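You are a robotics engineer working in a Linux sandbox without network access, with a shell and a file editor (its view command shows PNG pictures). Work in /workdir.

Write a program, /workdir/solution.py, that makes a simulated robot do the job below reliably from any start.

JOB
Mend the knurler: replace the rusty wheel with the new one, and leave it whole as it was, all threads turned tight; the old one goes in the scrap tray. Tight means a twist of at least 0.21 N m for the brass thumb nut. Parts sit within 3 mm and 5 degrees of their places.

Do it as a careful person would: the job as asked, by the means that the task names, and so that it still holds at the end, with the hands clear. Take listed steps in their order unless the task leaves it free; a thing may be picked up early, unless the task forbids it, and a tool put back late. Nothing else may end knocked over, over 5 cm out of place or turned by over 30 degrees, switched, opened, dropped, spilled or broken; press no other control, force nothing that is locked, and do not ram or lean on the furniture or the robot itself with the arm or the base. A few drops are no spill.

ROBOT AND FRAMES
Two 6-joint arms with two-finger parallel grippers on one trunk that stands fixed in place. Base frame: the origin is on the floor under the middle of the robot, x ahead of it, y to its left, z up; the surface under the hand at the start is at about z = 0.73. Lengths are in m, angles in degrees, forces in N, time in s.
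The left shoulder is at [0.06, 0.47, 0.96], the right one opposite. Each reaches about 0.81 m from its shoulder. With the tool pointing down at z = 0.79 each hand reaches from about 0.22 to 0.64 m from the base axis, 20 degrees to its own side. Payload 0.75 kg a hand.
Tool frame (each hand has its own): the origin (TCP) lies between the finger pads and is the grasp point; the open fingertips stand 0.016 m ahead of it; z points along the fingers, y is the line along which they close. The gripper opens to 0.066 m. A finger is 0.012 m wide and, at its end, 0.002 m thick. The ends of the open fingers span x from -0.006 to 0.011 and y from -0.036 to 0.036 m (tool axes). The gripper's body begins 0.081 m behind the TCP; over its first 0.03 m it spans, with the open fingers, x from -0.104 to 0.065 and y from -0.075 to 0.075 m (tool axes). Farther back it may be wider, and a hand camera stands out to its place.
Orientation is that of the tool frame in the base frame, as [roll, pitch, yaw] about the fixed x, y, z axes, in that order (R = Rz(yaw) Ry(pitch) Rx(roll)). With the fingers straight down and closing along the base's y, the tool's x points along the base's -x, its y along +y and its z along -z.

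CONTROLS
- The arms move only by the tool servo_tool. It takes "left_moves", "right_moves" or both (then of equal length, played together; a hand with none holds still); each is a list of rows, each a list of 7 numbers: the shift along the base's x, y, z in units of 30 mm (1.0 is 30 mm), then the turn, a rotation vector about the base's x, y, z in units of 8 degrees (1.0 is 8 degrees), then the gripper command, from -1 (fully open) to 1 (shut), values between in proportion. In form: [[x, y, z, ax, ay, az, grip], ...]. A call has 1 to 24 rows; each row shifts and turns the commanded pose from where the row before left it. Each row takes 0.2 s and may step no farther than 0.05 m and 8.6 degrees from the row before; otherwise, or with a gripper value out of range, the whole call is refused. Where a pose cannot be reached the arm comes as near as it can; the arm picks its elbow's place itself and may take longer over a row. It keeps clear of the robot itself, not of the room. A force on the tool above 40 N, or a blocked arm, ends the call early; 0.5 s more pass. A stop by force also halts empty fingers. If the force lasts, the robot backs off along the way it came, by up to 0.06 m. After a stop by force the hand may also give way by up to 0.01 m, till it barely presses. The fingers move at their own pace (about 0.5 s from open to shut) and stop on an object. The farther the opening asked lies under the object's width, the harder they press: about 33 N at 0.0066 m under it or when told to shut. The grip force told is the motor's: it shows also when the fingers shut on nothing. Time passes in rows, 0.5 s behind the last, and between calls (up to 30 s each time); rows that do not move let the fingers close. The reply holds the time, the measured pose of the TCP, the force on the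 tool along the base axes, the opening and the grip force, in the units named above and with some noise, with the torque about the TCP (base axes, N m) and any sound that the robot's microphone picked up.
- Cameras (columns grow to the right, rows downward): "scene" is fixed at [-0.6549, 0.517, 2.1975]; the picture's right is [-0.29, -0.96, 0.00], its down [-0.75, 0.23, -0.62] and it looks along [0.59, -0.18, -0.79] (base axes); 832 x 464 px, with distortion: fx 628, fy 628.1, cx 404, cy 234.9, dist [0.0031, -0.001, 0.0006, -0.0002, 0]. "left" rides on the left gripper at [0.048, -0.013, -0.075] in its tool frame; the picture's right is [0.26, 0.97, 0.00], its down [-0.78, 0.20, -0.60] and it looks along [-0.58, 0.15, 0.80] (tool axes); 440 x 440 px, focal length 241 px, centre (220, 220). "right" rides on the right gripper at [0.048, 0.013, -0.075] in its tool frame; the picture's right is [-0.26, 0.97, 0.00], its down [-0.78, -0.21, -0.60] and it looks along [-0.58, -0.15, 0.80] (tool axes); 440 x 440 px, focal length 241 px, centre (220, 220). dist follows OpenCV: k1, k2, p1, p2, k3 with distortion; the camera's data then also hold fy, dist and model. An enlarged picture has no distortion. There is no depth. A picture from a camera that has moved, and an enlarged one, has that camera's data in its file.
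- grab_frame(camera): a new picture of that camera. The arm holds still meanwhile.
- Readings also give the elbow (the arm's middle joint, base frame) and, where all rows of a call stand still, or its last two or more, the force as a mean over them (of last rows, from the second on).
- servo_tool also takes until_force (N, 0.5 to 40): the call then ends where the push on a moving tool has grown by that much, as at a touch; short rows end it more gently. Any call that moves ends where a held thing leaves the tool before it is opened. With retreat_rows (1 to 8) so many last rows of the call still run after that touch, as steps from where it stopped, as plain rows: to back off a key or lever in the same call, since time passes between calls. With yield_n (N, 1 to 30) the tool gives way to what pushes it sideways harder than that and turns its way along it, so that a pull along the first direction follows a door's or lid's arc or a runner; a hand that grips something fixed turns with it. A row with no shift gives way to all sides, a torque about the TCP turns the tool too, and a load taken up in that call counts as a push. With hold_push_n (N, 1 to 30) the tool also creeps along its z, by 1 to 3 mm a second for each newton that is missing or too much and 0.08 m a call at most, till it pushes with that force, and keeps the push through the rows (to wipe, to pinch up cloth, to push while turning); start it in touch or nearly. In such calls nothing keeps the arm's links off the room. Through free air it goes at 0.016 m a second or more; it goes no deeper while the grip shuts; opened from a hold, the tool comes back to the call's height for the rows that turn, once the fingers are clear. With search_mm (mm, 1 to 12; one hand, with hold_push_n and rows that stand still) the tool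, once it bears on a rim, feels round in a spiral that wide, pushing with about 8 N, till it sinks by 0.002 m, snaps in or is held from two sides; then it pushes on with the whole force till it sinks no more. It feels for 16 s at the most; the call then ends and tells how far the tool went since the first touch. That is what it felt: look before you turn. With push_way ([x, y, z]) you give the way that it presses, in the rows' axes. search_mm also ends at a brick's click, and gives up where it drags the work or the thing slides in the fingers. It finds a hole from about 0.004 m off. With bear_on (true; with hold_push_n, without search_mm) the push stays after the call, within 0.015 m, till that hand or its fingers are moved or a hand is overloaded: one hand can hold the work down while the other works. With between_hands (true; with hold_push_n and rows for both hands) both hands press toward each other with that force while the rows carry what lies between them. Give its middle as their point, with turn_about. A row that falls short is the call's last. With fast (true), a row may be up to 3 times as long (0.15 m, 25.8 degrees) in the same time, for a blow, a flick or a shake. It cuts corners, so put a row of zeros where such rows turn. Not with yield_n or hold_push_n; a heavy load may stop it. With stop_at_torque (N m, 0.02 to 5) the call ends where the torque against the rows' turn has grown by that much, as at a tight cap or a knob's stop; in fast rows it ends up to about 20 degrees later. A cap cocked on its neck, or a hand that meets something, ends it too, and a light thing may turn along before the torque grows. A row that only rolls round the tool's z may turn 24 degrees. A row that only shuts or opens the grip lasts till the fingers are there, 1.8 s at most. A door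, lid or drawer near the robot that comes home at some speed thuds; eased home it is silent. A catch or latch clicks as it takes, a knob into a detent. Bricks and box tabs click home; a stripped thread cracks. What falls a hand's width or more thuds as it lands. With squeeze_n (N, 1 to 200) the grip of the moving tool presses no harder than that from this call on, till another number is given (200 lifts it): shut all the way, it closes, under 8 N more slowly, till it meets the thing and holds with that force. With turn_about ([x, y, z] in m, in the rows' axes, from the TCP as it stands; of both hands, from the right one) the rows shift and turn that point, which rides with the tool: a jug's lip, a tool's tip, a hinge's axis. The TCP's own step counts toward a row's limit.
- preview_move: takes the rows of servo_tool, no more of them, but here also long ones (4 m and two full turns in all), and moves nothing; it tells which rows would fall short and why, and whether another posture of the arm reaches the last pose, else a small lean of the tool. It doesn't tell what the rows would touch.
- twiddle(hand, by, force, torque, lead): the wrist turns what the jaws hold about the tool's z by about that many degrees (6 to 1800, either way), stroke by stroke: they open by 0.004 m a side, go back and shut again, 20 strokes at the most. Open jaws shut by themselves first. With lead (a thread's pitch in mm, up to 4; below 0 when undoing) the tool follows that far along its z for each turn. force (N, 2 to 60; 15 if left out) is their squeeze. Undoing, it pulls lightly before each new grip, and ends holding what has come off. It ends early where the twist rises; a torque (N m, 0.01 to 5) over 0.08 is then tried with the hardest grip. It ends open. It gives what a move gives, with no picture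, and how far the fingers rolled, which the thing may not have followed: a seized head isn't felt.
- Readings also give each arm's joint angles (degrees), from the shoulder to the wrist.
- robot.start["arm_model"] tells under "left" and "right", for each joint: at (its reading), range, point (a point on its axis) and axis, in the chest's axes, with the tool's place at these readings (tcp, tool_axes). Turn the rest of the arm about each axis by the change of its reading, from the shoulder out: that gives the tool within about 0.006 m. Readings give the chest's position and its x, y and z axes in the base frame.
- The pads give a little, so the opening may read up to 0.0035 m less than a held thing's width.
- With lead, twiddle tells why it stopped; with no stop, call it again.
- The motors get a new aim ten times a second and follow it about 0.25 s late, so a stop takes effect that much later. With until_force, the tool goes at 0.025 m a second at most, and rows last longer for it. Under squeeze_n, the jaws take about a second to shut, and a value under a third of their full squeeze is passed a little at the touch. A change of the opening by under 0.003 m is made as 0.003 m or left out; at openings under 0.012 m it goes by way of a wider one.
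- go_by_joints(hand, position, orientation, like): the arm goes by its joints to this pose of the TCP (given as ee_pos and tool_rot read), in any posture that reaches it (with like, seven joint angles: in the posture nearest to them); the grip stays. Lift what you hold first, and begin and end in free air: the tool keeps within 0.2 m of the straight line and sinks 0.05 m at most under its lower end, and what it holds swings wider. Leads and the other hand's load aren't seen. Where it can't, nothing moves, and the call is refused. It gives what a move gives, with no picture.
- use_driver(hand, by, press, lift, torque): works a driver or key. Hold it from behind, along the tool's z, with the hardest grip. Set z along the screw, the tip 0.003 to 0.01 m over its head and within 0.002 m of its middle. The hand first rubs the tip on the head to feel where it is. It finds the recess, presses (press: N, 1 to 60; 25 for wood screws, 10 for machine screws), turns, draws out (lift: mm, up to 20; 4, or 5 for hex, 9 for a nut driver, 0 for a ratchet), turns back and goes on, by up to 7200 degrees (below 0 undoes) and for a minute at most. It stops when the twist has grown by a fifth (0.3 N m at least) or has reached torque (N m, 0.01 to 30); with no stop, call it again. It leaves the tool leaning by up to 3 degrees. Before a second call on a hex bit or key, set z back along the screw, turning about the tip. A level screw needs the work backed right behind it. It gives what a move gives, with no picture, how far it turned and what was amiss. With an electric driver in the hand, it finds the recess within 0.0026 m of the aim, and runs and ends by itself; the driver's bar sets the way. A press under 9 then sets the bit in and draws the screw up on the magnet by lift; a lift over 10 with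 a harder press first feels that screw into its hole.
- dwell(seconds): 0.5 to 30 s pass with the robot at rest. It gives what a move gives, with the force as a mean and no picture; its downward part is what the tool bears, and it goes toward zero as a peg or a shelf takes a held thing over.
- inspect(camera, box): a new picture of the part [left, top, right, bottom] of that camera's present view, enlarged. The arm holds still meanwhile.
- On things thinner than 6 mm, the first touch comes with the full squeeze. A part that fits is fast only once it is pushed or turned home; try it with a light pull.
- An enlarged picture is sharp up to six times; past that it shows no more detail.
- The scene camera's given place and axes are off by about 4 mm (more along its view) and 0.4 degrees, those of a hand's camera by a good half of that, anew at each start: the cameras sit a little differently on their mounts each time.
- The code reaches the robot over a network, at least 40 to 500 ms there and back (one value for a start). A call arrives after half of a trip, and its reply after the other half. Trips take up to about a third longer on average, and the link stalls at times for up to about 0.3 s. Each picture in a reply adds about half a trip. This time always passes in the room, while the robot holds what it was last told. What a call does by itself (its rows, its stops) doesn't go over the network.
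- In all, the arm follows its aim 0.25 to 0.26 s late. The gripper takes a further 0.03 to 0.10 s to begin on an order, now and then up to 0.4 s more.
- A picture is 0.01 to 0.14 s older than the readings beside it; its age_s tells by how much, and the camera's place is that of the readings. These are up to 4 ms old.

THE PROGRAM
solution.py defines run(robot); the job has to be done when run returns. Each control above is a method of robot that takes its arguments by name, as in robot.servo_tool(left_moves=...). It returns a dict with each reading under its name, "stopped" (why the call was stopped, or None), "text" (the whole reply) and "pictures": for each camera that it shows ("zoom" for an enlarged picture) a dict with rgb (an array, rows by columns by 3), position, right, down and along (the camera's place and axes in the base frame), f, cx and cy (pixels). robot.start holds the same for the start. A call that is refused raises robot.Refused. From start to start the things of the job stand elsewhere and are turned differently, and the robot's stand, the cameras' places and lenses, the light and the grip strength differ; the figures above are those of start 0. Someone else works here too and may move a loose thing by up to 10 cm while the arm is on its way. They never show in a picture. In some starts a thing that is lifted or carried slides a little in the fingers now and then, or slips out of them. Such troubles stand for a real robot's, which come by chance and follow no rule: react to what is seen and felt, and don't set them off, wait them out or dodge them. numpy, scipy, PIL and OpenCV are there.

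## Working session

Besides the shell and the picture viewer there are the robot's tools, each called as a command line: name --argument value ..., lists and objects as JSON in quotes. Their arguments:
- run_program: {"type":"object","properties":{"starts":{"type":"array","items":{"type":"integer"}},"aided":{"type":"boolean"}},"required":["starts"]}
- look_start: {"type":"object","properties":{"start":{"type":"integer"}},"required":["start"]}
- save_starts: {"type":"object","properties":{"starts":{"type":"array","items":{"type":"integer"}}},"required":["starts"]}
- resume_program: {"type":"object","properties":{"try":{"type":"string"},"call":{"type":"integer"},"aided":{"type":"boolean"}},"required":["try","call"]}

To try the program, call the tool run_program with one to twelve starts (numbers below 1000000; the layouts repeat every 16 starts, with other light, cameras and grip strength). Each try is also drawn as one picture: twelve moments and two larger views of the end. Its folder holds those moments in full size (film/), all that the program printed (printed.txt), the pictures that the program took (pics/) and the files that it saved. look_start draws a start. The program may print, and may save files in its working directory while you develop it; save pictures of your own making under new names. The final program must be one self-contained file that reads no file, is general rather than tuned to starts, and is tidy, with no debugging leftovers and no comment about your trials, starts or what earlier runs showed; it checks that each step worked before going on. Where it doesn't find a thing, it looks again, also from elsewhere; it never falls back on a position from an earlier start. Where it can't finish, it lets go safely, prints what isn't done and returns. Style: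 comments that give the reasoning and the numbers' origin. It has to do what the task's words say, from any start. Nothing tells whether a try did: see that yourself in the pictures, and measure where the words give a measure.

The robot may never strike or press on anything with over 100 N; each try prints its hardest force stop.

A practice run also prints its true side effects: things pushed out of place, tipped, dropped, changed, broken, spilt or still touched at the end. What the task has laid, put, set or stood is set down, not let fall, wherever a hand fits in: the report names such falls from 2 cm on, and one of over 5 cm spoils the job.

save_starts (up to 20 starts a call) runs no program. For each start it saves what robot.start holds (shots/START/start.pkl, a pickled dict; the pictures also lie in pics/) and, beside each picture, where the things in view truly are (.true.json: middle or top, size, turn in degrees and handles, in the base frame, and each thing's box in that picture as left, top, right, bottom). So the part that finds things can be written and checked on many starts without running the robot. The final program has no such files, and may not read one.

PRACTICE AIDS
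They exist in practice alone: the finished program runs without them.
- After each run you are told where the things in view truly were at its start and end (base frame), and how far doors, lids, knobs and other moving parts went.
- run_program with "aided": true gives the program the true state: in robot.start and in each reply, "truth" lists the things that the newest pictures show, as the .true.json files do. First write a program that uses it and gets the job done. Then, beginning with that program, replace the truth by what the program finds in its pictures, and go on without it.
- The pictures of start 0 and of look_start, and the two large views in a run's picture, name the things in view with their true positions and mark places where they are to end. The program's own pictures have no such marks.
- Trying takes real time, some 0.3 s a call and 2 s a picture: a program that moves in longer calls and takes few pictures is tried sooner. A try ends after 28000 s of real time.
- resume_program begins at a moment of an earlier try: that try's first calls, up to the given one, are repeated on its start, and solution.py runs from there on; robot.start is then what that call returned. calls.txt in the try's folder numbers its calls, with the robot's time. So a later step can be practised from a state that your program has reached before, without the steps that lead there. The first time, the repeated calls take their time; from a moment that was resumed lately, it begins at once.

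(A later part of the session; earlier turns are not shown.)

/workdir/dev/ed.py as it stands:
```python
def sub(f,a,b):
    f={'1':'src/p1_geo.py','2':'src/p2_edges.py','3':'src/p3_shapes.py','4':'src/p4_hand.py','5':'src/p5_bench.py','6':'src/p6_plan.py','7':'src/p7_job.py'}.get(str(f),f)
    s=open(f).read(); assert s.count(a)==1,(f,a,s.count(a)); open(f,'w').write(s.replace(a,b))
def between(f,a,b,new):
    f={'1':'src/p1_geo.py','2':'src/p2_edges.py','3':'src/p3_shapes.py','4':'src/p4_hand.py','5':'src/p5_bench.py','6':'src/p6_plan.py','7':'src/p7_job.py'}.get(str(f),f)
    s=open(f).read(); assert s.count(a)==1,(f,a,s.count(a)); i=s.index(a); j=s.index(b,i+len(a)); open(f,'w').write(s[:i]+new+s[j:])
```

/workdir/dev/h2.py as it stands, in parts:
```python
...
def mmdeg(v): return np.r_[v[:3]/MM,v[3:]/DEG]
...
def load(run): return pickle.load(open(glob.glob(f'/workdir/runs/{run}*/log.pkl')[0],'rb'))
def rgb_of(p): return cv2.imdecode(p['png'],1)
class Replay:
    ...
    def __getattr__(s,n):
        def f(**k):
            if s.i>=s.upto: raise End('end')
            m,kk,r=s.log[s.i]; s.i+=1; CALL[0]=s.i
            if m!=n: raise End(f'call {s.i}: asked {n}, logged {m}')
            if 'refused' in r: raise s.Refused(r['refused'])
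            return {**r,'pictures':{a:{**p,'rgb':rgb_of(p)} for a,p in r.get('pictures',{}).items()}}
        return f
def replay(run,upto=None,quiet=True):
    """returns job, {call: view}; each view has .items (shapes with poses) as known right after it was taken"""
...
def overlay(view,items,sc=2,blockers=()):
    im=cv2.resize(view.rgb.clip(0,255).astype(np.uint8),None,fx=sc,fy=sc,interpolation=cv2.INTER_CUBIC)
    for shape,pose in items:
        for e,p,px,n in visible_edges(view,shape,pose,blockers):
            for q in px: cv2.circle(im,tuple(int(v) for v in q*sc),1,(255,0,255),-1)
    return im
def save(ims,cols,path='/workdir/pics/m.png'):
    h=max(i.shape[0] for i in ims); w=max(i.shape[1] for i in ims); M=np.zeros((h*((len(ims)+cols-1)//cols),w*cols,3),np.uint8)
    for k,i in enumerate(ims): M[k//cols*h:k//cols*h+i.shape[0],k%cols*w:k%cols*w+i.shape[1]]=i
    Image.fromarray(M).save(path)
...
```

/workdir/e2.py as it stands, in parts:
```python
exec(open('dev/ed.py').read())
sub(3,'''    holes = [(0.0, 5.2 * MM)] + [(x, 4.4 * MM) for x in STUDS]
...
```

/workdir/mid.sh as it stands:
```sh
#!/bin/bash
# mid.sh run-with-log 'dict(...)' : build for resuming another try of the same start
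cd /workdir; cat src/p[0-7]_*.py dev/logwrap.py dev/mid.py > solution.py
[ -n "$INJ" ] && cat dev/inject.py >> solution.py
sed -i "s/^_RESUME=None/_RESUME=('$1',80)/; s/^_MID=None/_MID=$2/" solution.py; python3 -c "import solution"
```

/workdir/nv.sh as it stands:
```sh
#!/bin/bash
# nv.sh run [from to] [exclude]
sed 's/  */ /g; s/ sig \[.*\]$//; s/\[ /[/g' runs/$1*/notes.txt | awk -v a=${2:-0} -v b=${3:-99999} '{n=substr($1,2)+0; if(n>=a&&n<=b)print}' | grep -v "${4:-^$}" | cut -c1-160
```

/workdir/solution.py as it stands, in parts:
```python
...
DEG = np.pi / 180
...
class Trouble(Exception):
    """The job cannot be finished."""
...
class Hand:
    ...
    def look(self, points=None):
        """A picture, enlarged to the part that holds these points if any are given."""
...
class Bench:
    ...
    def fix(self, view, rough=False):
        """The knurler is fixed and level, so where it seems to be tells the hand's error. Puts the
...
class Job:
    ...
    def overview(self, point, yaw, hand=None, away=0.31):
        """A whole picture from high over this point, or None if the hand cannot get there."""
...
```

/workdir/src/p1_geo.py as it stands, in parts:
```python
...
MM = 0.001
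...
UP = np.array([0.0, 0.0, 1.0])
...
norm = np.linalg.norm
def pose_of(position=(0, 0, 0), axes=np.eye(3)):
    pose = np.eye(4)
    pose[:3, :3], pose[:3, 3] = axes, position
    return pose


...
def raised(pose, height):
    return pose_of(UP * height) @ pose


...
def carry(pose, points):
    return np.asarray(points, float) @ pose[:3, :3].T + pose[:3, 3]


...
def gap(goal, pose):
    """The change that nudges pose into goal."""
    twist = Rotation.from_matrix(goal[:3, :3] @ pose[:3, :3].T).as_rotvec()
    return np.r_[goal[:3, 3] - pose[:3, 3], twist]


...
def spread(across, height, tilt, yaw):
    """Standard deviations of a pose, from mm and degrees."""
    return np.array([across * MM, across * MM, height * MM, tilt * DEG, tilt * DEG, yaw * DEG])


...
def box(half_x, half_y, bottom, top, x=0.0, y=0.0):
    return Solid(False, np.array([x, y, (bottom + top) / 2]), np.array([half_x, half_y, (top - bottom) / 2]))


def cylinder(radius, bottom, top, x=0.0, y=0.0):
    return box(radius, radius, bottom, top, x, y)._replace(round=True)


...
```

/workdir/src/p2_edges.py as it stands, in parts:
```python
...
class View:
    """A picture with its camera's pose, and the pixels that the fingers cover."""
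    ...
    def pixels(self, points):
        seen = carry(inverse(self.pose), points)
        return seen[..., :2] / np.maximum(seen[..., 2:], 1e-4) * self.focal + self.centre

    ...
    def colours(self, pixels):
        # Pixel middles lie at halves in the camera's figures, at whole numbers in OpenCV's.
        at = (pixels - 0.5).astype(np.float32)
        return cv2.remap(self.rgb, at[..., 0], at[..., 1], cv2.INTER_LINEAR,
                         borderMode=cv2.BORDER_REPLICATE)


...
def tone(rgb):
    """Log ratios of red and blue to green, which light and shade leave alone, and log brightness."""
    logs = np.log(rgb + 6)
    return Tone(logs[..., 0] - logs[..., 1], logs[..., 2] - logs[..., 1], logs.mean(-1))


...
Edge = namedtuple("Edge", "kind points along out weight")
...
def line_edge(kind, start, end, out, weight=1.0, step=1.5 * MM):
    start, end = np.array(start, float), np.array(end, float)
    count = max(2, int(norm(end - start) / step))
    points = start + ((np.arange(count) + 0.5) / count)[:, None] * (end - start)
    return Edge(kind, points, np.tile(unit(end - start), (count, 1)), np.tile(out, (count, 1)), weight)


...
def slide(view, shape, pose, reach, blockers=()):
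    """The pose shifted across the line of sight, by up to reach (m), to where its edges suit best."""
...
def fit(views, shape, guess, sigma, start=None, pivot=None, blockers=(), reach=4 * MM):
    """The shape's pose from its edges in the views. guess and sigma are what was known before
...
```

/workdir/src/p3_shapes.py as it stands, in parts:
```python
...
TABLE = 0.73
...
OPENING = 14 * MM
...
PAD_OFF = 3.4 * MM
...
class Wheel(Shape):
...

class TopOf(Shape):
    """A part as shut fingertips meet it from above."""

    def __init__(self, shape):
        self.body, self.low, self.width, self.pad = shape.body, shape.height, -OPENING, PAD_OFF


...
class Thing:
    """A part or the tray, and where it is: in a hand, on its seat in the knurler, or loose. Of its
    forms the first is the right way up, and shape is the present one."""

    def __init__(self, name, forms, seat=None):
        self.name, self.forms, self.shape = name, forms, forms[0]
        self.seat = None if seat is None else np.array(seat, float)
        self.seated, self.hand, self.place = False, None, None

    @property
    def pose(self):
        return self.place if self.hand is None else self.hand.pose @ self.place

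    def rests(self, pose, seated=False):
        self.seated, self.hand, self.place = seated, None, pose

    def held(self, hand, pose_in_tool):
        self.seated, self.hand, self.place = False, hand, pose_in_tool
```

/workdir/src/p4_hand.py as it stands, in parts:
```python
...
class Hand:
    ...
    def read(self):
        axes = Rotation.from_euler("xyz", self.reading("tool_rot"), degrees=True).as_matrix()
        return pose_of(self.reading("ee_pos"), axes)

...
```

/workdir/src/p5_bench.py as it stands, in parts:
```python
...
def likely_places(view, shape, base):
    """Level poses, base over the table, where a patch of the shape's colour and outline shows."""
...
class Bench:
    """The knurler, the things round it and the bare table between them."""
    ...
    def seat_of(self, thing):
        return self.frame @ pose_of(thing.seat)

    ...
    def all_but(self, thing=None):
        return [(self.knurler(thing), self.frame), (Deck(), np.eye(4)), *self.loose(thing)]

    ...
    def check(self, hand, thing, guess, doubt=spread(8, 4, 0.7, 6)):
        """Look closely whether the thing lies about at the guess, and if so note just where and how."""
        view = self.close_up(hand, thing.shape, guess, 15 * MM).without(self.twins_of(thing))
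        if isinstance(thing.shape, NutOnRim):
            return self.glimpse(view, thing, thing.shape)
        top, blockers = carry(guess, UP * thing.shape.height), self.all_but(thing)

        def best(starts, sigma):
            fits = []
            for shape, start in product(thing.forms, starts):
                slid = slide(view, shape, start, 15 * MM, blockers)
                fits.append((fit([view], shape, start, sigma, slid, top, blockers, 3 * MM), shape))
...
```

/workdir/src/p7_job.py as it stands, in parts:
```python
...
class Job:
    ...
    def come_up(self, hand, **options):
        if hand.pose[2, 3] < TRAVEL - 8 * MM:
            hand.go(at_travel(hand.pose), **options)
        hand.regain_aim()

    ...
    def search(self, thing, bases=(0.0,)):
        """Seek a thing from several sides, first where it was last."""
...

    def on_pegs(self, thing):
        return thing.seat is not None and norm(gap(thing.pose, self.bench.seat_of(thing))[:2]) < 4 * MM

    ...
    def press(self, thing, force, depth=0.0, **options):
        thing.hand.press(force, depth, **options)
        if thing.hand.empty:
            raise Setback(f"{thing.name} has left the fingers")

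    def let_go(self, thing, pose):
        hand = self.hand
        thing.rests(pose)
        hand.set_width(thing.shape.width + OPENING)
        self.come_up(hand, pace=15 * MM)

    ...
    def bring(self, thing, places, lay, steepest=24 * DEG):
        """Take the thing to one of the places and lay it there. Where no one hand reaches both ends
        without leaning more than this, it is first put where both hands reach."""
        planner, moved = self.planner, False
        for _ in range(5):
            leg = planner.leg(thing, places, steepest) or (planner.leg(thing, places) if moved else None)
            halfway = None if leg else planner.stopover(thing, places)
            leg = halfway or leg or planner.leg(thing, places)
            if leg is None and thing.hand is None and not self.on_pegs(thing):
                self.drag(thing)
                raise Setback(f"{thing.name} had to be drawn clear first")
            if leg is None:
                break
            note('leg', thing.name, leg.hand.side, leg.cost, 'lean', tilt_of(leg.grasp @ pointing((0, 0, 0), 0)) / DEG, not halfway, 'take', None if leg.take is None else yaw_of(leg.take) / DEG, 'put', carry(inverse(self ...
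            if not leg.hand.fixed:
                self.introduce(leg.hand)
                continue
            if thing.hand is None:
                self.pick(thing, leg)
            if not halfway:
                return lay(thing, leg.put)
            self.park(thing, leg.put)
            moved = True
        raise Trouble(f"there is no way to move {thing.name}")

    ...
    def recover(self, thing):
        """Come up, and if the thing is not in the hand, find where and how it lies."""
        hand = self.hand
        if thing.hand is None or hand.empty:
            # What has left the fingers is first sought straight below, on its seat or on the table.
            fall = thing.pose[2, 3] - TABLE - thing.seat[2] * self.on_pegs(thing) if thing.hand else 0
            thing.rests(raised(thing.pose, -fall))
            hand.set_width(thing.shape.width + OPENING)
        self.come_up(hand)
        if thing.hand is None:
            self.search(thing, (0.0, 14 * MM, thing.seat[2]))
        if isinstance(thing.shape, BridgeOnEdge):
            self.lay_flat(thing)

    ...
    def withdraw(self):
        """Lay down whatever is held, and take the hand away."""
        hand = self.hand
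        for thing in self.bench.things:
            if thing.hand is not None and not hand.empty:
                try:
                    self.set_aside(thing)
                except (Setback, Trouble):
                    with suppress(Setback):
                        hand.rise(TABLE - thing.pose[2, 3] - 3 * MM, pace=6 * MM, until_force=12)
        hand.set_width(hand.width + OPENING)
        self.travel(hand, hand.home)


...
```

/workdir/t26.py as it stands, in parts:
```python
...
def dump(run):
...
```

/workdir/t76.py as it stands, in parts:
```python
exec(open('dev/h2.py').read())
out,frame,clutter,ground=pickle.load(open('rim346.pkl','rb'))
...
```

```bash
cd /workdir && ./nv.sh 055_start421 190 250 "^ \|stroke\|regrip\|fix" | cut -c1-130 | head -24; echo; ./nv.sh 055_start423 84 260 "^ \|stroke\|regrip\|fix\|Nut 0.[0-3]\|Nut 0 \|e-" | cut -c1-130 | head -40
```

```text
[194] check the new wheel Wheel 0.08211 14 [4.19 3.15 -1.61 -0.11 0.09 1.92]
[195] check the new wheel Wheel 0.2526 31 [-6.36 4.51 -2.94 -0.17 0.07 0.04]
[196] check the new wheel Wheel 0.2346 25 [2.55 -3.04 0.27 -0.05 -0.1 0. ]
[197] check the new wheel Wheel 0.1368 17 [-1.85 -1.99 -0.33 0.01 0.01 -0. ]
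[198] check the new wheel Wheel 0.1836 26 [-7.56 3.79 -0.68 -0.03 -0.19 0.01]
[199] check the new wheel Wheel 0.2458 25 [3.85 -3.17 -1.39 -0.23 0.13 0.02]
[200] check the new wheel Wheel 0.2043 26 [-17.42 -3.66 -4.3 0.04 0.02 -0. ]
[201] check the new wheel Wheel 0.251 26 [5.37 -5.41 -2.02 -0.16 0.32 0.59]
[202] check the new wheel Wheel 0.1146 19 [-0.16 -1.12 -0.37 0.02 0.16 -0.01]
[203] check the new wheel Wheel 0.1807 24 [3.63 -11.12 0.82 0.23 -0.13 0.01]
[206] check the new wheel Wheel 0.04113 11 [9.06 5.69 4.13 0.06 -0.05 -0.07]
[207] check the new wheel Wheel 0.06407 10 [-4.76 2.05 -1.72 -0.15 0.06 -0.01]
[208] check the new wheel Wheel 0.1029 20 [9.99 -8.72 -1.06 0.11 0.13 0. ]
[209] check the new wheel Wheel 0.1743 25 [-14.17 -9.3 -5.86 0.16 -0.18 0.01]
[210] check the new wheel Wheel 0.1108 14 [-1.75 0.07 -1.76 -0.14 -0.01 3.03]
[211] check the new wheel Wheel 0.2031 26 [-17.13 -4.27 -4.72 -0.1 0.01 0.82]
[212] check the new wheel Wheel 0.07914 14 [14.86 -3.69 3.99 0.2 -0.3 -0.55]
[213] check the new wheel Wheel 0.2097 24 [1.32 -2.32 -0.07 -0.01 -0.05 0. ]
[214] check the new wheel Wheel 0.1731 22 [-17.62 -5.01 -3.58 0.09 0.05 0.26]
[215] check the new wheel Wheel 0.1598 20 [15.25 -1.43 3.3 0.21 -0.08 -1.78]
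[218] check the new wheel Wheel 0.02887 19 [-3.86 13.83 -0.26 0.01 -0.03 0.02]
[219] check the new wheel Wheel 0.1979 23 [1.19 6.32 -0.63 -0.05 0.21 -0.03]
[220] check the new wheel Wheel 0.09321 12 [-9.91 1.85 -3.65 0.01 0.02 0. ]
[221] check the new wheel Wheel 0.1669 27 [-11.01 9.31 -4.58 -0.2 0.14 0.11]

[87] pull 12.31 0.8364 [1.2, 1.2, -3.2] 0.0282
[87] leg a thumb nut right 0.01071 lean 0.03384 True take None put [199.35 -156.73 -0. ] 30
[91] INJECT a thumb nut [86.91 -35.89 105.96] 0
[91] SETBACK the right hand was stopped: injected drop
[128] check a thumb nut UpturnedNut 0.4083 21 [8.09 4.9 0.12 -0. -0.01 -0.01]
[162] check a thumb nut Nut 0.6532 51 [-6.81 -13.03 23.16 0.89 1.1 6.7 ]
[162] leg a thumb nut left 0.4642 lean 0 True take 0 put [-139.68 -109.22 -0. ] -60
[165] leg a thumb nut left 0.4912 lean 0 True take 0 put [-139.68 -109.22 -0. ] -60
[168] SETBACK a thumb nut no longer lies as it did
[179] check a thumb nut Nut 0.6803 57 [-6. 1.18 1.37 -0.01 -0.56 0. ]
[180] check a thumb nut UpturnedNut 0.5985 44 [-29.72 5.25 4.32 -1.69 33.27 -1.62]
[180] leg a thumb nut left 13.64 lean 35 True take 0 put [-157.91 -28.8 -0. ] -90
[182] check a thumb nut Nut 0.6277 56 [-19.51 8.24 8.27 18.2 2.59 -7.61]
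[182] SETBACK a thumb nut no longer lies as it did
[207] check a thumb nut Nut 0.7033 57 [-2.71 1.14 28.99 -0.92 -3.39 5.86]
[207] leg a thumb nut left 0.4939 lean 0 True take -15 put [-139.68 -109.22 -0. ] -60
[210] SETBACK a thumb nut no longer lies as it did
[221] check a thumb nut Nut 0.7153 58 [1.83 9.51 -1.35 -0.01 -0.25 -0. ]
[221] leg a thumb nut left 0.3278 lean 0 True take 15 put [-139.68 -109.22 -0. ] -60
[223] check a thumb nut Nut 0.5707 47 [-16.01 -5.96 3.95 -0.97 -3.77 -1.4 ]
[225] check a thumb nut Nut 0.6298 51 [-5.43 0.45 3.68 -0. 0.02 -0.03]
[229] grip a thumb nut left 0
[229] SETBACK the fingers missed a thumb nut
[234] check a thumb nut Nut 0.7141 58 [16.24 7.91 -1.25 0.01 0.02 7.45]
[234] leg a thumb nut left 0.4922 lean 0 True take 0 put [-139.68 -109.22 -0. ] -60
[236] check a thumb nut Nut 0.6019 47 [-15.41 0.35 -0.38 -0.04 -0.06 -0.16]
[238] check a thumb nut Nut 0.6036 48 [-2.19 -0.58 3.12 0.05 0.05 0.21]
[242] grip a thumb nut left 0
[242] SETBACK the fingers missed a thumb nut
[247] check a thumb nut Nut 0.7182 57 [17.3 0.35 -0.79 0.07 -0.02 -6.83]
[247] leg a thumb nut left 0.5017 lean 0 True take -15 put [-139.68 -109.22 -0. ] -60
[249] check a thumb nut UpturnedNut 0.6322 50 [-17.22 6.12 5.84 1.29 0.34 -1.56]
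[249] SETBACK a thumb nut no longer lies as it did
[253] check a thumb nut UpturnedNut 0.6177 50 [18.27 -4.74 -0.46 -0.09 -0.06 5.3 ]
[253] leg a thumb nut left 0.4105 lean 0 True take 15 put [-139.68 -109.22 -0. ] -60
[255] check a thumb nut Nut 0.5959 49 [-14.35 -4.22 -5.28 -0.1 0.11 -1.16]
[255] SETBACK a thumb nut no longer lies as it did
[255] GAVE UP too much went wrong with a thumb nut Traceback (most recent call last):
[257] real 479 s cpu 45 clock [429.6]
```

```bash
cd /workdir && ./nv.sh 055_start421 150 280 "^ \|stroke\|regrip\|fix\|Wheel 0.[0-3]\|Wheel 0 \|e-" | cut -c1-130 | head -14; cat > t77.py <<'E'
exec(open('dev/h2.py').read())
ims=[]
for run,ks in eval(sys.argv[1]):
    st,log=load(run)
    for k in ks:
        p=list(log[k-1][2].get('pictures',{}).values())
        if p:
            im=cv2.resize(rgb_of(p[0]),(300,300),interpolation=cv2.INTER_AREA); cv2.putText(im,str(k),(3,14),0,0.5,(255,255,0)); ims.append(im)
save(ims,int(sys.argv[2]))
E
python3 t77.py "[('055_start423',[162,179,180,223,234,246])]" 6
```

```text
[150] press 4 {} None [-2.2, 1.2, 5.9] 0.0476
[150] down the rusty wheel [3.48 1.24 1.25 -0.46 -0.3 0.08]
[153] leg the rusty wheel left 18.66 lean 35 True take 0 put [192.61 -14.77 4. ] -45
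[156] check the rusty wheel RustyWheel 0.6782 85 [-0.86 -3.08 1.07 -0.26 -0.58 -0.04]
[161] grip the rusty wheel left 0.0476 [0.37 -0. 0.76 0. -0.55 0. ] 32.9
[162] lifted 0.0476 [1.73 -2.81 5.44 -0.65 -0.28 -0.8 ] [-0.4, -0.5, -6.7]
[164] check the scrap tray Tray 0.8043 125 [-0.77 -3.96 -1.05 0.03 0.04 -0.71]
[165] held the rusty wheel 0.8269 88 [0.25 -0.04 -0.75 0.46 0.41 -0.32]
[167] press 4 {} None [-8.7, 11.1, 4.2] 0.0476
[167] down the rusty wheel [1.37 -3.61 0.38 -1.12 -0.49 -0.29]
[170] leg the new wheel left 1.254 lean 0 True take -105 put [-0. 0. 28.] -45
[174] check the new wheel Wheel 0.9189 105 [0.09 0.58 0.29 0.12 -0.02 0.01]
[181] grip the new wheel left 0.0476 [-0.2 0. 0.38 0. 0.1 0. ] 33
[182] lifted 0.0476 [0.25 -0.93 11.34 -0.96 -1.11 0. ] [0.6, -1.0, -6.8]
```

View /workdir/pics/m.png

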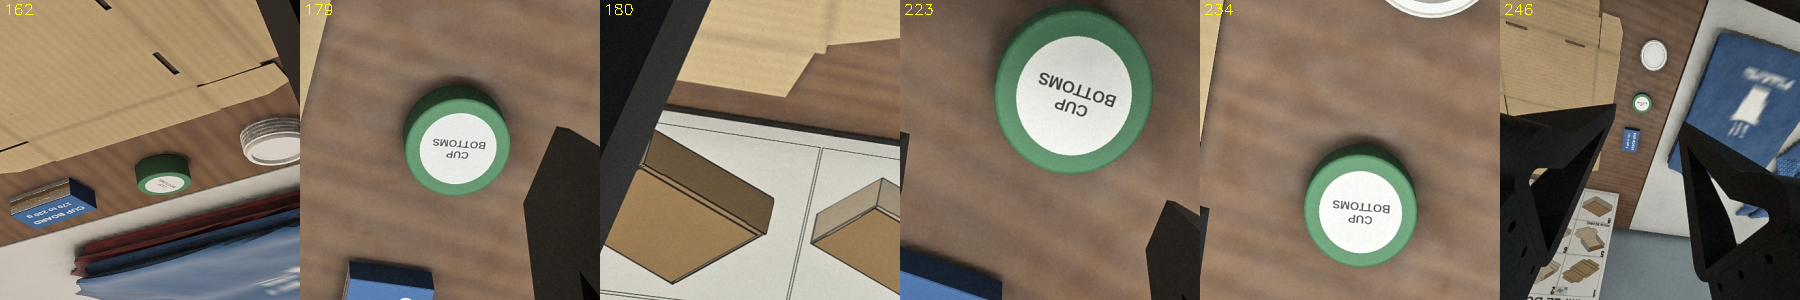

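```bash
cd /workdir && ./nv.sh 055_start421 183 280 "^ \|stroke\|regrip\|fix\|Wheel 0.[0-3]\|Wheel 0 \|e-" | cut -c1-130 | head -12; python3 - <<'E'
exec(open('/workdir/dev/h2.py').read())
st,log=load('055_start421')
print([(k+1,m[:4]) for k,(m,kk,r) in enumerate(log) if k>183 and m=='grab_frame'])
E
```

```text
[186] held the new wheel 0.8845 90 [0.07 0.07 -0.48 -0.07 0.14 0. ]
[189] INJECT the new wheel [-0.13 -1.12 102.97] 0
[189] SETBACK the left hand was stopped: injected drop
[237] check the new wheel Wheel 0.7354 84 [0.98 -9.3 18.99 0.39 -0.94 -0.17]
[237] leg the new wheel left 1.01 lean 0 True take 0 put [-0. 0. 28.] -45
[240] SETBACK the new wheel no longer lies as it did
[245] check the new wheel Wheel 0.5683 56 [-7.51 3.98 21.82 -0.4 -23.29 -1.47]
[245] leg the new wheel left 0.433 lean 0 True take 0 put [-0. 0. 28.] -45
[247] SETBACK the new wheel no longer lies as it did
[251] check the new wheel Wheel 0.5375 49 [-1.87 2.18 -1.25 -0.09 0. -3.41]
[251] leg the new wheel left 0.7682 lean 0 True take 0 put [-0. 0. 28.] -45
[253] SETBACK the new wheel no longer lies as it did
[(193, 'grab'), (205, 'grab'), (217, 'grab'), (229, 'grab'), (244, 'grab'), (250, 'grab'), (256, 'grab'), (262, 'grab'), (268, 'grab'), (274, 'grab')]
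```

```bash
cd /workdir && python3 t77.py "[('055_start421',[193,194,205,206,218,230,237,240,244,245,247,251])]" 6
```

```text
(no output)
```

View /workdir/pics/m.png

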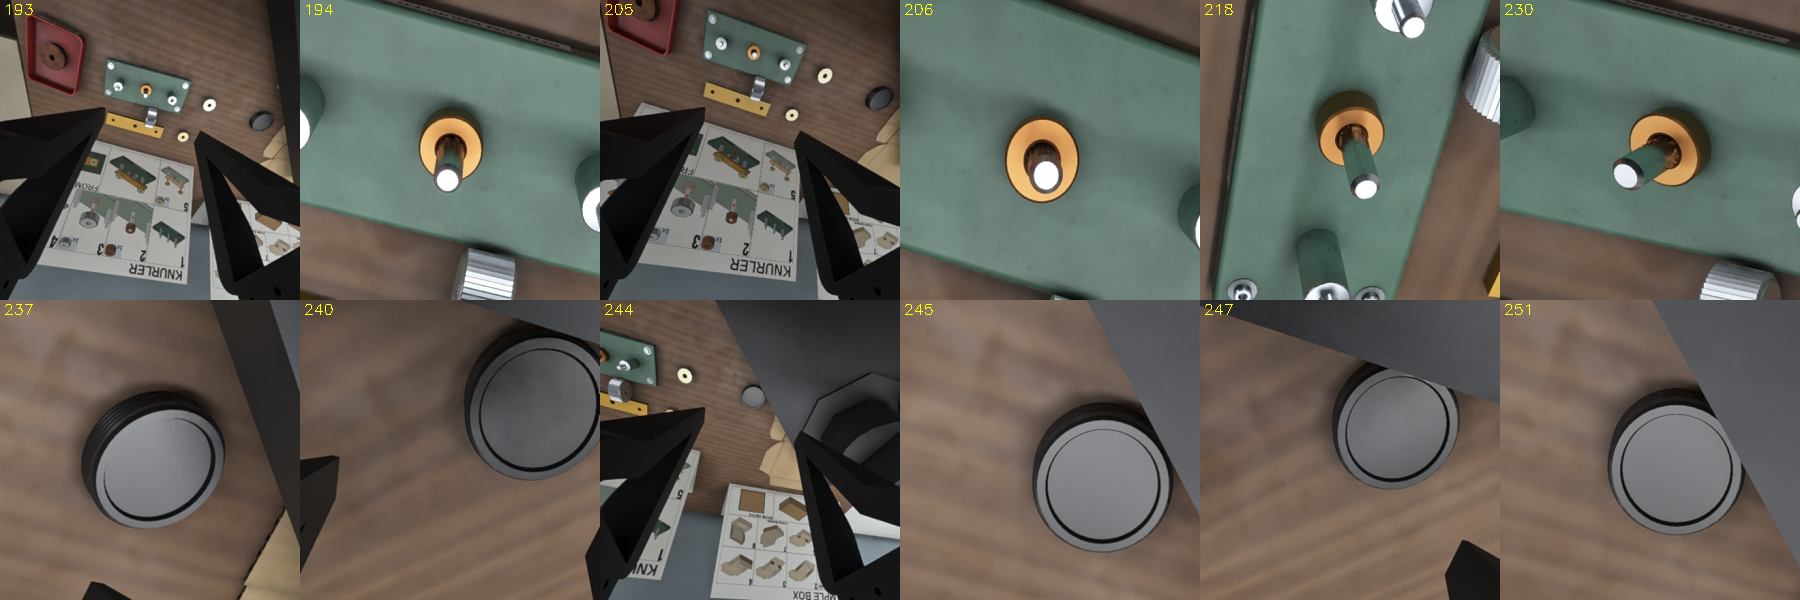

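```bash
cd /workdir && python3 - <<'E'
exec(open('dev/ed.py').read())
sub(4,'''    @property
    def empty(self):
        """Whether the fingers have shut on nothing; no part is thinner than 10 mm."""
        return self.width < 3 * MM

''','')
sub(7,'''    def on_pegs(self''','''    def lost(self, thing):
        """Whether it has left the fingers altogether: they shut on nothing, or on the peg that it was on."""
        return thing.hand.width < 0.55 * thing.shape.width

    def on_pegs(self''')
sub(7,'        if thing.hand.empty:\n','        if self.lost(thing):\n')
sub(7,'if thing.hand is not None and not hand.empty:','if thing.hand is not None and not self.lost(thing):')
between(7,'''        if thing.hand is None or hand.empty:
''','''        if thing.hand is None:
            self.search''','''        if thing.hand and not self.lost(thing):
            # What does not come up is fast on its pegs, and is left there.
            with suppress(Setback):
                return self.come_up(hand)
        # What has left the fingers is first sought straight below, on its seat or on the table.
        fall = thing.pose[2, 3] - TABLE - thing.seat[2] * self.on_pegs(thing) if thing.hand else 0
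        self.let_go(thing, raised(thing.pose, -fall))
''')
sub(7,'''        if thing.hand is None:
            self.search(thing, (0.0, 14 * MM, thing.seat[2]))
''','''        self.search(thing, (0.0, 14 * MM, thing.seat[2]))
''')
sub(3,'''    """A part as shut fingertips meet it from above."""

    def __init__(self, shape):
        self.body, self.low, self.width, self.pad = shape.body, shape.height, -OPENING, PAD_OFF
''','''    """A part as shut fingertips meet it from above, which they may do at any yaw."""
    body, width, pad = cylinder(0, 0, 0), -OPENING, PAD_OFF

    def __init__(self, shape):
        self.low = shape.height
''')
E
grep -n "def recover" -A 18 src/p7_job.py
```

```text
510:    def recover(self, thing):
511-        """Come up, and if the thing is not in the hand, find where and how it lies."""
512-        hand = self.hand
513-        if thing.hand and not self.lost(thing):
514-            # What does not come up is fast on its pegs, and is left there.
515-            with suppress(Setback):
516-                return self.come_up(hand)
517-        # What has left the fingers is first sought straight below, on its seat or on the table.
518-        fall = thing.pose[2, 3] - TABLE - thing.seat[2] * self.on_pegs(thing) if thing.hand else 0
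519-        self.let_go(thing, raised(thing.pose, -fall))
520-        self.search(thing, (0.0, 14 * MM, thing.seat[2]))
521-        if isinstance(thing.shape, BridgeOnEdge):
522-            self.lay_flat(thing)
523-
524-    def take_off(self, nut):
525-        if nut.hand is None and self.on_pegs(nut):
526-            self.unscrew(nut)
527-        self.set_aside(nut)
528-
```

```bash
cd /workdir && python3 - <<'E'
exec(open('dev/ed.py').read())
between(7,'    def recover(self, thing):','        if isinstance(thing.shape, BridgeOnEdge):','''    def comes_along(self, thing):
        """Come up with the thing if it is still in the fingers; if it holds back, it is fast on its pegs."""
        if thing.hand and not self.lost(thing):
            with suppress(Setback):
                self.come_up(thing.hand)
                return True
        return False

    def recover(self, thing):
        """Come up, and if the thing is not in the hand, find where and how it lies."""
        if not self.comes_along(thing):
            # What has left the fingers is first sought straight below, on its seat or on the table.
            fall = thing.pose[2, 3] - TABLE - thing.seat[2] * self.on_pegs(thing) if thing.hand else 0
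            self.let_go(thing, raised(thing.pose, -fall))
            self.search(thing, (0.0, 14 * MM, thing.seat[2]))
''')
E
tail -1 runs/055_start421/calls.txt
./mid.sh 055_start421 "dict(knurler=(.419,.115,-45),hand=0,step=5,things=dict(nut0=(.31,.224,.73,0),nut1=(.4,.273,.73,0),bridge=(.495,.181,.73,-48),old=(.547,-.037,.734,0),new=(.444,.176,.73,45)))" && cat >> solution.py <<'E'
def _pi(self,thing):
    b=self.bench; out=[]
    p=thing.pose[:3,3].copy()
    for pt,yaw,away in [((0,0),45,.31),((0.07,0.07),45,.31),((0,0.14),45,.31),((0,-0.14),45,.31),((-.1,0),0,.31),((0,0),-45,.12),((0,0),0,.12),((0,0),-90,.12)]:
        v=self.overview(p+[*pt,0],yaw*DEG,self.hands[0],away)
        if v is None: continue
        b.fix(v,rough=True)
        z=self.hand.look(p+np.array([[x,y,zz] for x in(-.04,.04) for y in(-.04,.04) for zz in (0,.048)]))
        out.append([{a:c for a,c in w.__dict__.items() if a in('rgb','focal','centre','size','pose','covered')} for w in (v,z)])
    _pickle.dump((out,b.frame,[(t.pose,t.seated) for t in b.things],b.clutter,b.bare),open('rim.pkl','wb'))
    raise Trouble('enough')
Job.put_in=_pi
E
```

```text
279 390.5 s servo_tool
```

resume_program --try "055_start421" --call 279

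```text
start 421: the program ran to its end; ended at 419 s after 28 calls; force stops 0; side effects: none; picture: runs/056_start421/film.png
truly, at the start (base frame, m): new wheel middle [0.383, 0.004, 0.741], turned -108.0 degrees; yellow bridge middle [0.419, 0.115, 0.786], turned -45.0 degrees; brass thumb nut middle [0.378, 0.156, 0.799], turned -45.0 degrees; brass thumb nut middle [0.46, 0.074, 0.799], turned -45.0 degrees; rusty wheel middle [0.419, 0.115, 0.769], turned -45.0 degrees; scrap tray top [0.546, -0.032, 0.734], turned 126.0 degrees; scrap tray middle [0.546, -0.032, 0.745], turned -54.0 degrees; black lids middle [0.21, 0.337, 0.738], turned -45.0 degrees; leaflet middle [0.628, 0.3, 0.863], turned -49.0 degrees; sample box right side middle [0.126, 0.381, 0.731], turned to 0.0 degrees (shut 90.0, open 0.0); sample box right back ear middle [0.197, 0.451, 0.731], turned to 0.0 degrees (shut 90.0, open 0.0); sample box right lid wing middle [0.259, 0.528, 0.731], turned to 0.0 degrees (shut 90.0, open 0.0)
truly, at the end (base frame, m): bronze bush middle [0.419, 0.114, 0.751], turned -87.0 degrees; new wheel middle [0.444, 0.176, 0.754], turned 45.0 degrees; yellow bridge middle [0.495, 0.181, 0.735], turned -48.0 degrees; brass thumb nut middle [0.31, 0.224, 0.738], turned -89.0 degrees; brass thumb nut middle [0.4, 0.273, 0.738], turned -74.0 degrees; rusty wheel middle [0.547, -0.037, 0.745], turned -107.0 degrees; scrap tray top [0.546, -0.032, 0.734], turned 126.0 degrees; black lids middle [0.21, 0.337, 0.738], turned -45.0 degrees; sample box right back ear middle [0.197, 0.451, 0.731], turned to 0.0 degrees (shut 90.0, open 0.0); sample box right lid wing middle [0.259, 0.528, 0.731], turned to 0.0 degrees (shut 90.0, open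 0.0); sample box right side middle [0.126, 0.381, 0.731], turned to 0.0 degrees (shut 90.0, open 0.0); sample box back wall middle [0.112, 0.536, 0.731], turned to -0.0 degrees (shut 90.0, open 0.0); sample box lid middle [0.179, 0.604, 0.731], turned to 0.0 degrees (shut 90.0, open 0.0); leaflet middle [0.628, 0.3, 0.863], turned -49.0 degrees
truly, parts that move: sample box right side turns from 90 (shut) to 0 (open) degrees: 0 at the start, 0 to 0 on the way, 0 at the end; sample box right back ear turns from 90 (shut) to 0 (open) degrees: 0 at the start, 0 to 0 on the way, 0 at the end; sample box right lid wing turns from 90 (shut) to 0 (open) degrees: 0 at the start, 0 to 0 on the way, 0 at the end; sample box back wall turns from 90 (shut) to 0 (open) degrees: -0 at the start, -0 to -0 on the way, -0 at the end; sample box lid turns from 90 (shut) to 0 (open) degrees: 0 at the start, 0 to 0 on the way, 0 at the end
Stopped: enough. Not done: put in the new wheel, put back the bridge, screw on the first thumb nut, screw on the second thumb nut.
```

```bash
cd /workdir && cat > t78.py <<'E'
exec(open('dev/h2.py').read())
out,frame,things,clutter,bare=pickle.load(open('runs/056_start421/rim.pkl','rb'))
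def mk(d):
    v=View.__new__(View); v.__dict__.update(d); return v
W=[(mk(a),mk(b)) for a,b in out]
if __name__=='__main__': save([z.rgb.clip(0,255).astype(np.uint8)[::1,::1] for v,z in W],4); 
E
python3 t78.py; python3 -c "
from PIL import Image
i=Image.open('/workdir/pics/m.png'); i.resize((1400,int(1400*i.height/i.width))).save('/workdir/pics/m.png')"
```

```text
(no output)
```

View /workdir/pics/m.png

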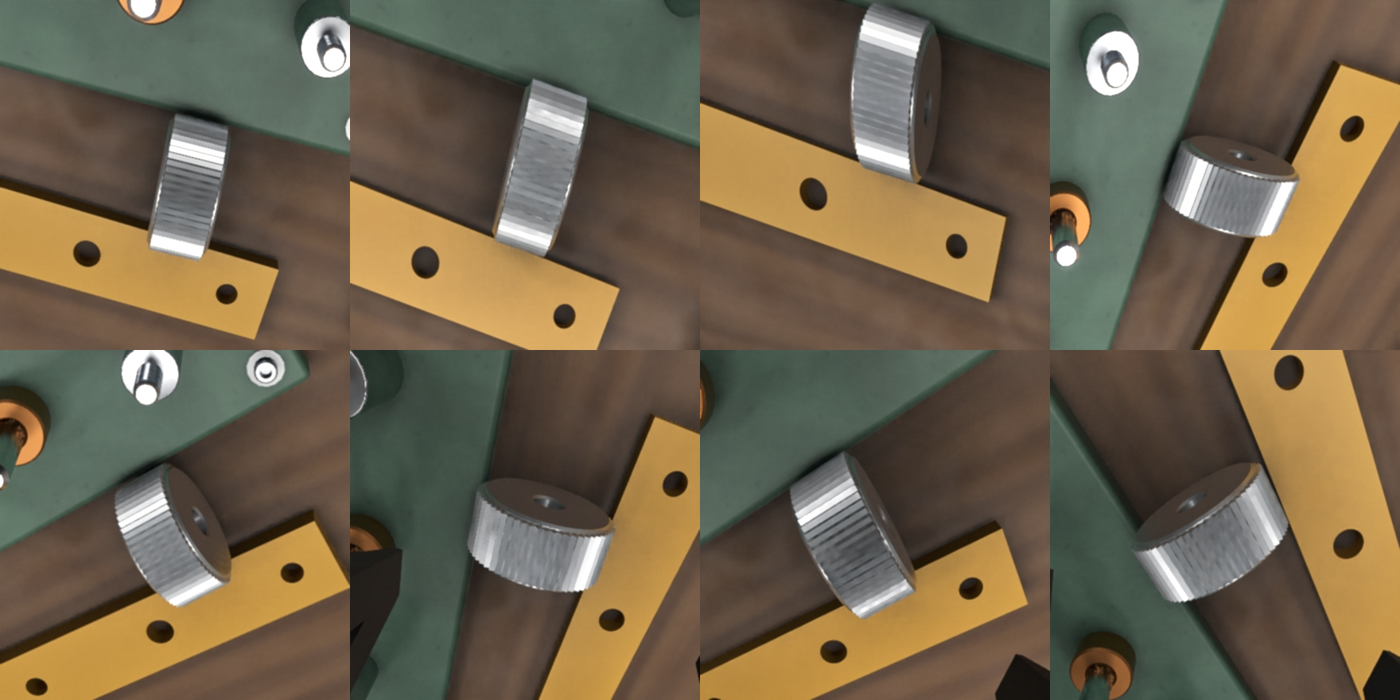

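```bash
cd /workdir && python3 - <<'E'
exec(open('dev/ed.py').read())
sub(3,'''class TopOf(Shape):''','''class WheelOnRim(Shape):
    """A wheel that stands on its rim, with its axis along y."""
    height, width, low, pad = 48 * MM, 22 * MM, 26 * MM, PAD_OFF
    body = box(24 * MM, 11 * MM, 0, height)
    true_to, sure = 0.3 * MM, 0.6

    def __init__(self, wheel):
        self.looks = wheel.looks

    def edges(self, eye):
        """Its faces mirror the table, so only the outline of its 20 mm band of teeth is used."""
        radius, middle, axis = 23.6 * MM, self.body.middle, np.array([0, 1, 0])
        to_eye = complex(*(eye - middle)[[2, 0]])
        angles = np.angle(to_eye) + np.linspace(-1, 1, 24) * np.arccos(radius / abs(to_eye))
        out = np.column_stack([np.sin(angles), 0 * angles, np.cos(angles)])
        arc = middle + radius * out
        return ([Edge("any", arc + side * 10 * MM * axis, np.cross(axis, out), side * axis + 0 * out, 1.0) for side in (-1, 1)]
                + [line_edge("any", arc[k] - 9 * MM * axis, arc[k] + 9 * MM * axis, out[k], step=MM) for k in (0, -1)])


class TopOf(Shape):''')
E
cat > t79.py <<'E'
src=open('t78.py').read(); __name__='x'; exec(src)
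ims=[]; sh=WheelOnRim(Wheel())
b=Bench(); b.frame=frame
for t,(p,se) in zip(b.things,things): t.rests(p,se)
true=b.new.pose
for v,z in W:
    c=list(likely_places(v,sh,0)); print([mmdeg(gap(p,true))[[0,1,5]] for p in c])
    c=[p for p in c if norm(gap(p,true)[:2])<0.03] or [true]
    s=c[0]; top=carry(s,UP*sh.height)
    f=fit([z],sh,s,spread(8,4,0.7,6),slide(z,sh,s,15*MM,b.all_but(b.new)),top,b.all_but(b.new),3*MM)
    print('   ',round(f.share,2),round(f.count),mmdeg(gap(f.pose,true)))
    ims.append(cv2.resize(overlay(z,[(sh,f.pose)],1),(340,340),interpolation=cv2.INTER_AREA))
save(ims,4)
E
python3 t79.py
```

```text
[array([-2.57, -3.5 ,  2.84]), array([-64.57,  -5.5 ,  38.84]), array([131.43,  32.5 , -21.16])]
    0.93 84 [ 0.1   2.31 -3.42 -0.06 -0.09  0.18]
[array([-0.57,  0.5 ,  2.84]), array([  -2.57,  194.5 , -105.16]), array([217.43, -63.5 , -93.16])]
    0.91 83 [-1.68  1.88  1.71 -0.07 -0.07  0.79]
[array([-2.57,  4.5 , -3.16]), array([255.43,  16.5 , -81.16]), array([183.43, -27.5 , -93.16])]
    0.81 78 [-2.51  3.29  3.88  0.11  0.12 -1.31]
[array([-2.57,  0.5 , -3.16]), array([ 27.43, -97.5 ,  -9.16]), array([179.43, -27.5 , -27.16])]
    0.81 76 [ 2.35  2.02 -3.72  0.05  0.03 -0.98]
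[array([-6.57, -1.5 , -3.16]), array([-232.57,  144.5 ,   26.84]), array([-50.57, 356.5 , -87.16])]
    0.72 71 [-1.01 -1.99  0.15 -0.03 -0.04 -4.91]
[array([-0.57,  0.5 ,  2.84]), array([81.43, 82.5 , -3.16]), array([149.43,  -9.5 , -69.16])]
    0.89 83 [-1.05  2.21  3.76  0.09  0.09  0.6 ]
[array([ 11.43, 136.5 , -93.16]), array([ 79.43,  68.5 , -15.16]), array([ 179.43,   62.5 , -129.16])]
    0.82 79 [ 1.09  0.17 -1.32  0.01  0.01 -0.19]
[array([ 83.43,  74.5 , -93.16]), array([169.43, -17.5 , -81.16]), array([115.43,  38.5 , -93.16])]
    0.85 79 [-0.22  2.53  2.5   0.07  0.06 -0.83]
```

View /workdir/pics/m.png

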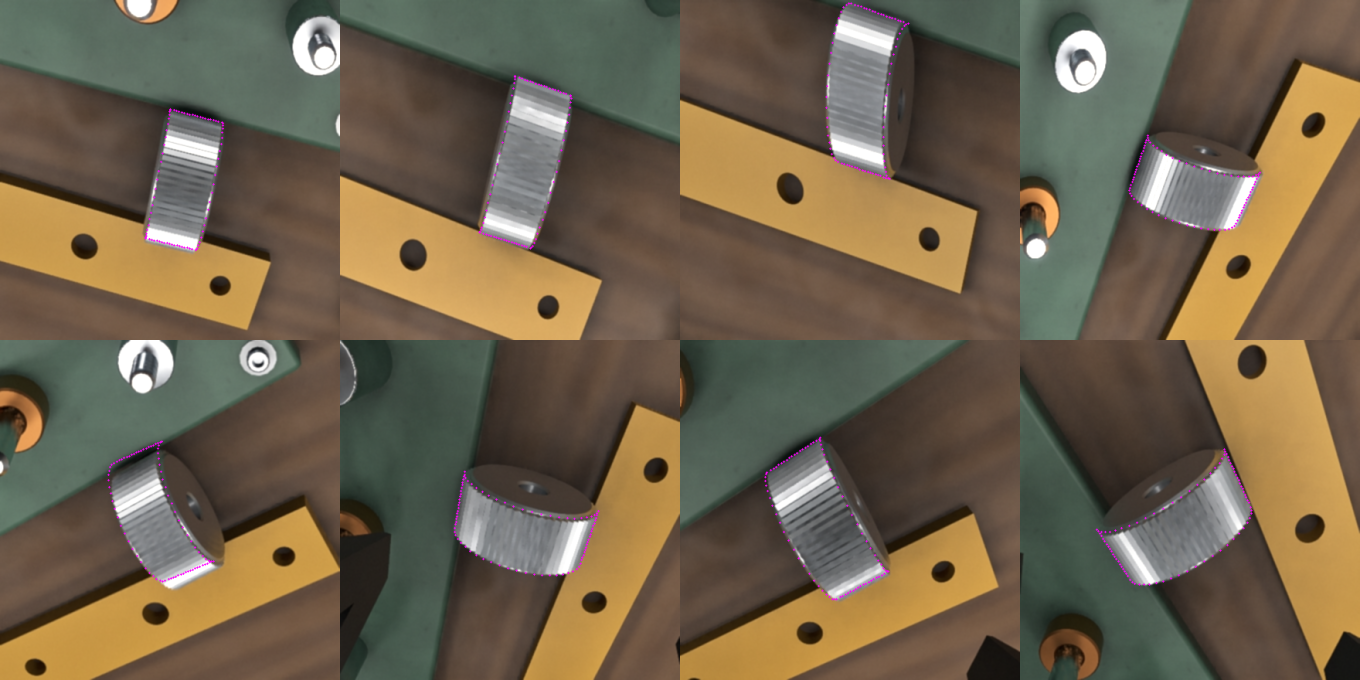

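```bash
cd /workdir && cat > t80.py <<'E'
exec(open('dev/h2.py').read())
oc=Bench.check; ocu=Bench.close_up; last=[None]; R=[]
def cu(self,*a,**k):
    last[0]=ocu(self,*a,**k); return last[0]
def ck(self,hand,thing,guess,*a):
    g=oc(self,hand,thing,guess,*a)
    if g and thing.shape.body.round and type(thing.shape).__name__!='NutOnRim':
        v=last[0]; P=raised(thing.pose,0)@pose_of(UP*thing.shape.height)
        a=np.arange(24)*np.pi/12; ring=np.column_stack([np.cos(a),np.sin(a),0*a])
        L=[tone(v.colours(v.pixels(carry(P,np.array([r*MM*ring for r in rs]))))).light for rs in ((1.5,3),(6.5,7.5))]
        R.append((run,CALL[0],type(thing.shape).__name__,thing.seat is not None and norm(gap(thing.pose,self.seat_of(thing))[:2])<4*MM,np.median(L[1])-np.median(L[0]),np.median(L[1])-np.percentile(L[0],25),thing.pose[:3,3]))
    return g
Bench.check=ck; Bench.close_up=cu
import io,contextlib
for run in sys.argv[2:]:
    with contextlib.redirect_stdout(io.StringIO()): replay(run)
pickle.dump(R,open(sys.argv[1],'wb'))
E
(INJ=1 SRC=old/src_055 python3 t80.py h1.pkl 055_start416 055_start417 055_start421 055_start419 &  INJ=1 SRC=old/src_055 python3 t80.py h2.pkl 055_start418 055_start420 055_start423 055_start424; wait); python3 - <<'E'
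import pickle,numpy as np
R=pickle.load(open('h1.pkl','rb'))+pickle.load(open('h2.pkl','rb'))
for n in ('Nut','UpturnedNut','Wheel','RustyWheel'):
    for pegs in (0,1):
        r=[x for x in R if x[2]==n and x[3]==pegs]
        print(n,pegs,len(r),' '.join('%.2f'%v for v in sorted(x[4] for x in r)))
print([(x[0][-3:],x[1],round(float(x[4]),2)) for x in R if not x[3] and x[4]<0.4])
E
```

```text
Nut 0 38 0.02 0.02 0.02 0.03 0.03 0.04 0.05 0.05 0.09 0.09 0.34 1.46 1.58 1.67 1.72 1.79 1.82 1.85 1.88 1.95 1.95 1.98 1.98 1.99 2.02 2.03 2.08 2.10 2.11 2.12 2.13 2.20 2.20 2.21 2.23 2.26 2.26 2.29
Nut 1 9 0.38 0.57 0.71 1.05 1.24 1.31 1.38 1.38 1.62
UpturnedNut 0 17 0.02 0.03 0.05 1.24 1.59 1.64 1.86 1.94 1.98 2.05 2.05 2.06 2.09 2.09 2.12 2.13 2.16
UpturnedNut 1 0 
Wheel 0 33 -0.03 -0.00 -0.00 0.00 0.00 0.00 0.00 1.27 1.69 1.74 1.80 1.86 1.86 1.91 1.91 1.91 1.91 1.92 1.93 1.93 1.97 1.99 2.03 2.04 2.07 2.08 2.11 2.18 2.25 2.30 2.38 2.52 2.87
Wheel 1 4 0.85 1.08 1.37 1.40
RustyWheel 0 1 1.57
RustyWheel 1 0 
[('421', 237, -0.03), ('421', 245, 0.0), ('421', 251, -0.0), ('421', 257, -0.0), ('421', 263, 0.0), ('421', 269, 0.0), ('421', 275, 0.0), ('423', 162, 0.09), ('423', 180, 0.03), ('423', 182, 0.34), ('423', 207, 0.02), ('423', 221, 0.05), ('423', 223, 0.05), ('423', 225, 0.03), ('423', 234, 0.04), ('423', 236, 0.03), ('423', 238, 0.02), ('423', 247, 0.09), ('423', 249, 0.02), ('423', 253, 0.05), ('423', 255, 0.02)]
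```

```bash
cd /workdir && (SRC=old/src_035 python3 t80.py h3.pkl $(ls runs | grep ^035) & SRC=old/src_040 python3 t80.py h4.pkl $(ls runs | grep ^040); wait) 2>&1 | tail -3; python3 - <<'E'
import pickle,numpy as np
R=pickle.load(open('h3.pkl','rb'))+pickle.load(open('h4.pkl','rb'))
for n in ('Nut','UpturnedNut','Wheel','RustyWheel'):
    for pegs in (0,1):
        r=[x for x in R if x[2]==n and x[3]==pegs]
        print(n,pegs,len(r),' '.join('%.2f'%v for v in sorted(x[4] for x in r)[:14]))
E
```

```text
Nut 0 58 1.03 1.35 1.38 1.47 1.48 1.50 1.50 1.51 1.58 1.58 1.59 1.60 1.60 1.62
Nut 1 47 0.44 0.44 0.46 0.46 0.50 0.52 0.53 0.54 0.56 0.56 0.59 0.59 0.60 0.61
UpturnedNut 0 14 1.09 1.57 1.77 1.86 1.89 1.92 2.01 2.01 2.02 2.16 2.18 2.21 2.44 2.53
UpturnedNut 1 0 
Wheel 0 56 0.91 1.57 1.62 1.62 1.63 1.69 1.75 1.76 1.77 1.79 1.80 1.81 1.82 1.83
Wheel 1 24 0.39 0.63 0.67 0.69 0.72 0.80 0.84 0.88 0.92 0.99 1.02 1.03 1.17 1.19
RustyWheel 0 10 1.12 1.32 1.41 1.44 1.61 1.96 2.05 2.08 2.22 2.26
RustyWheel 1 0 
```

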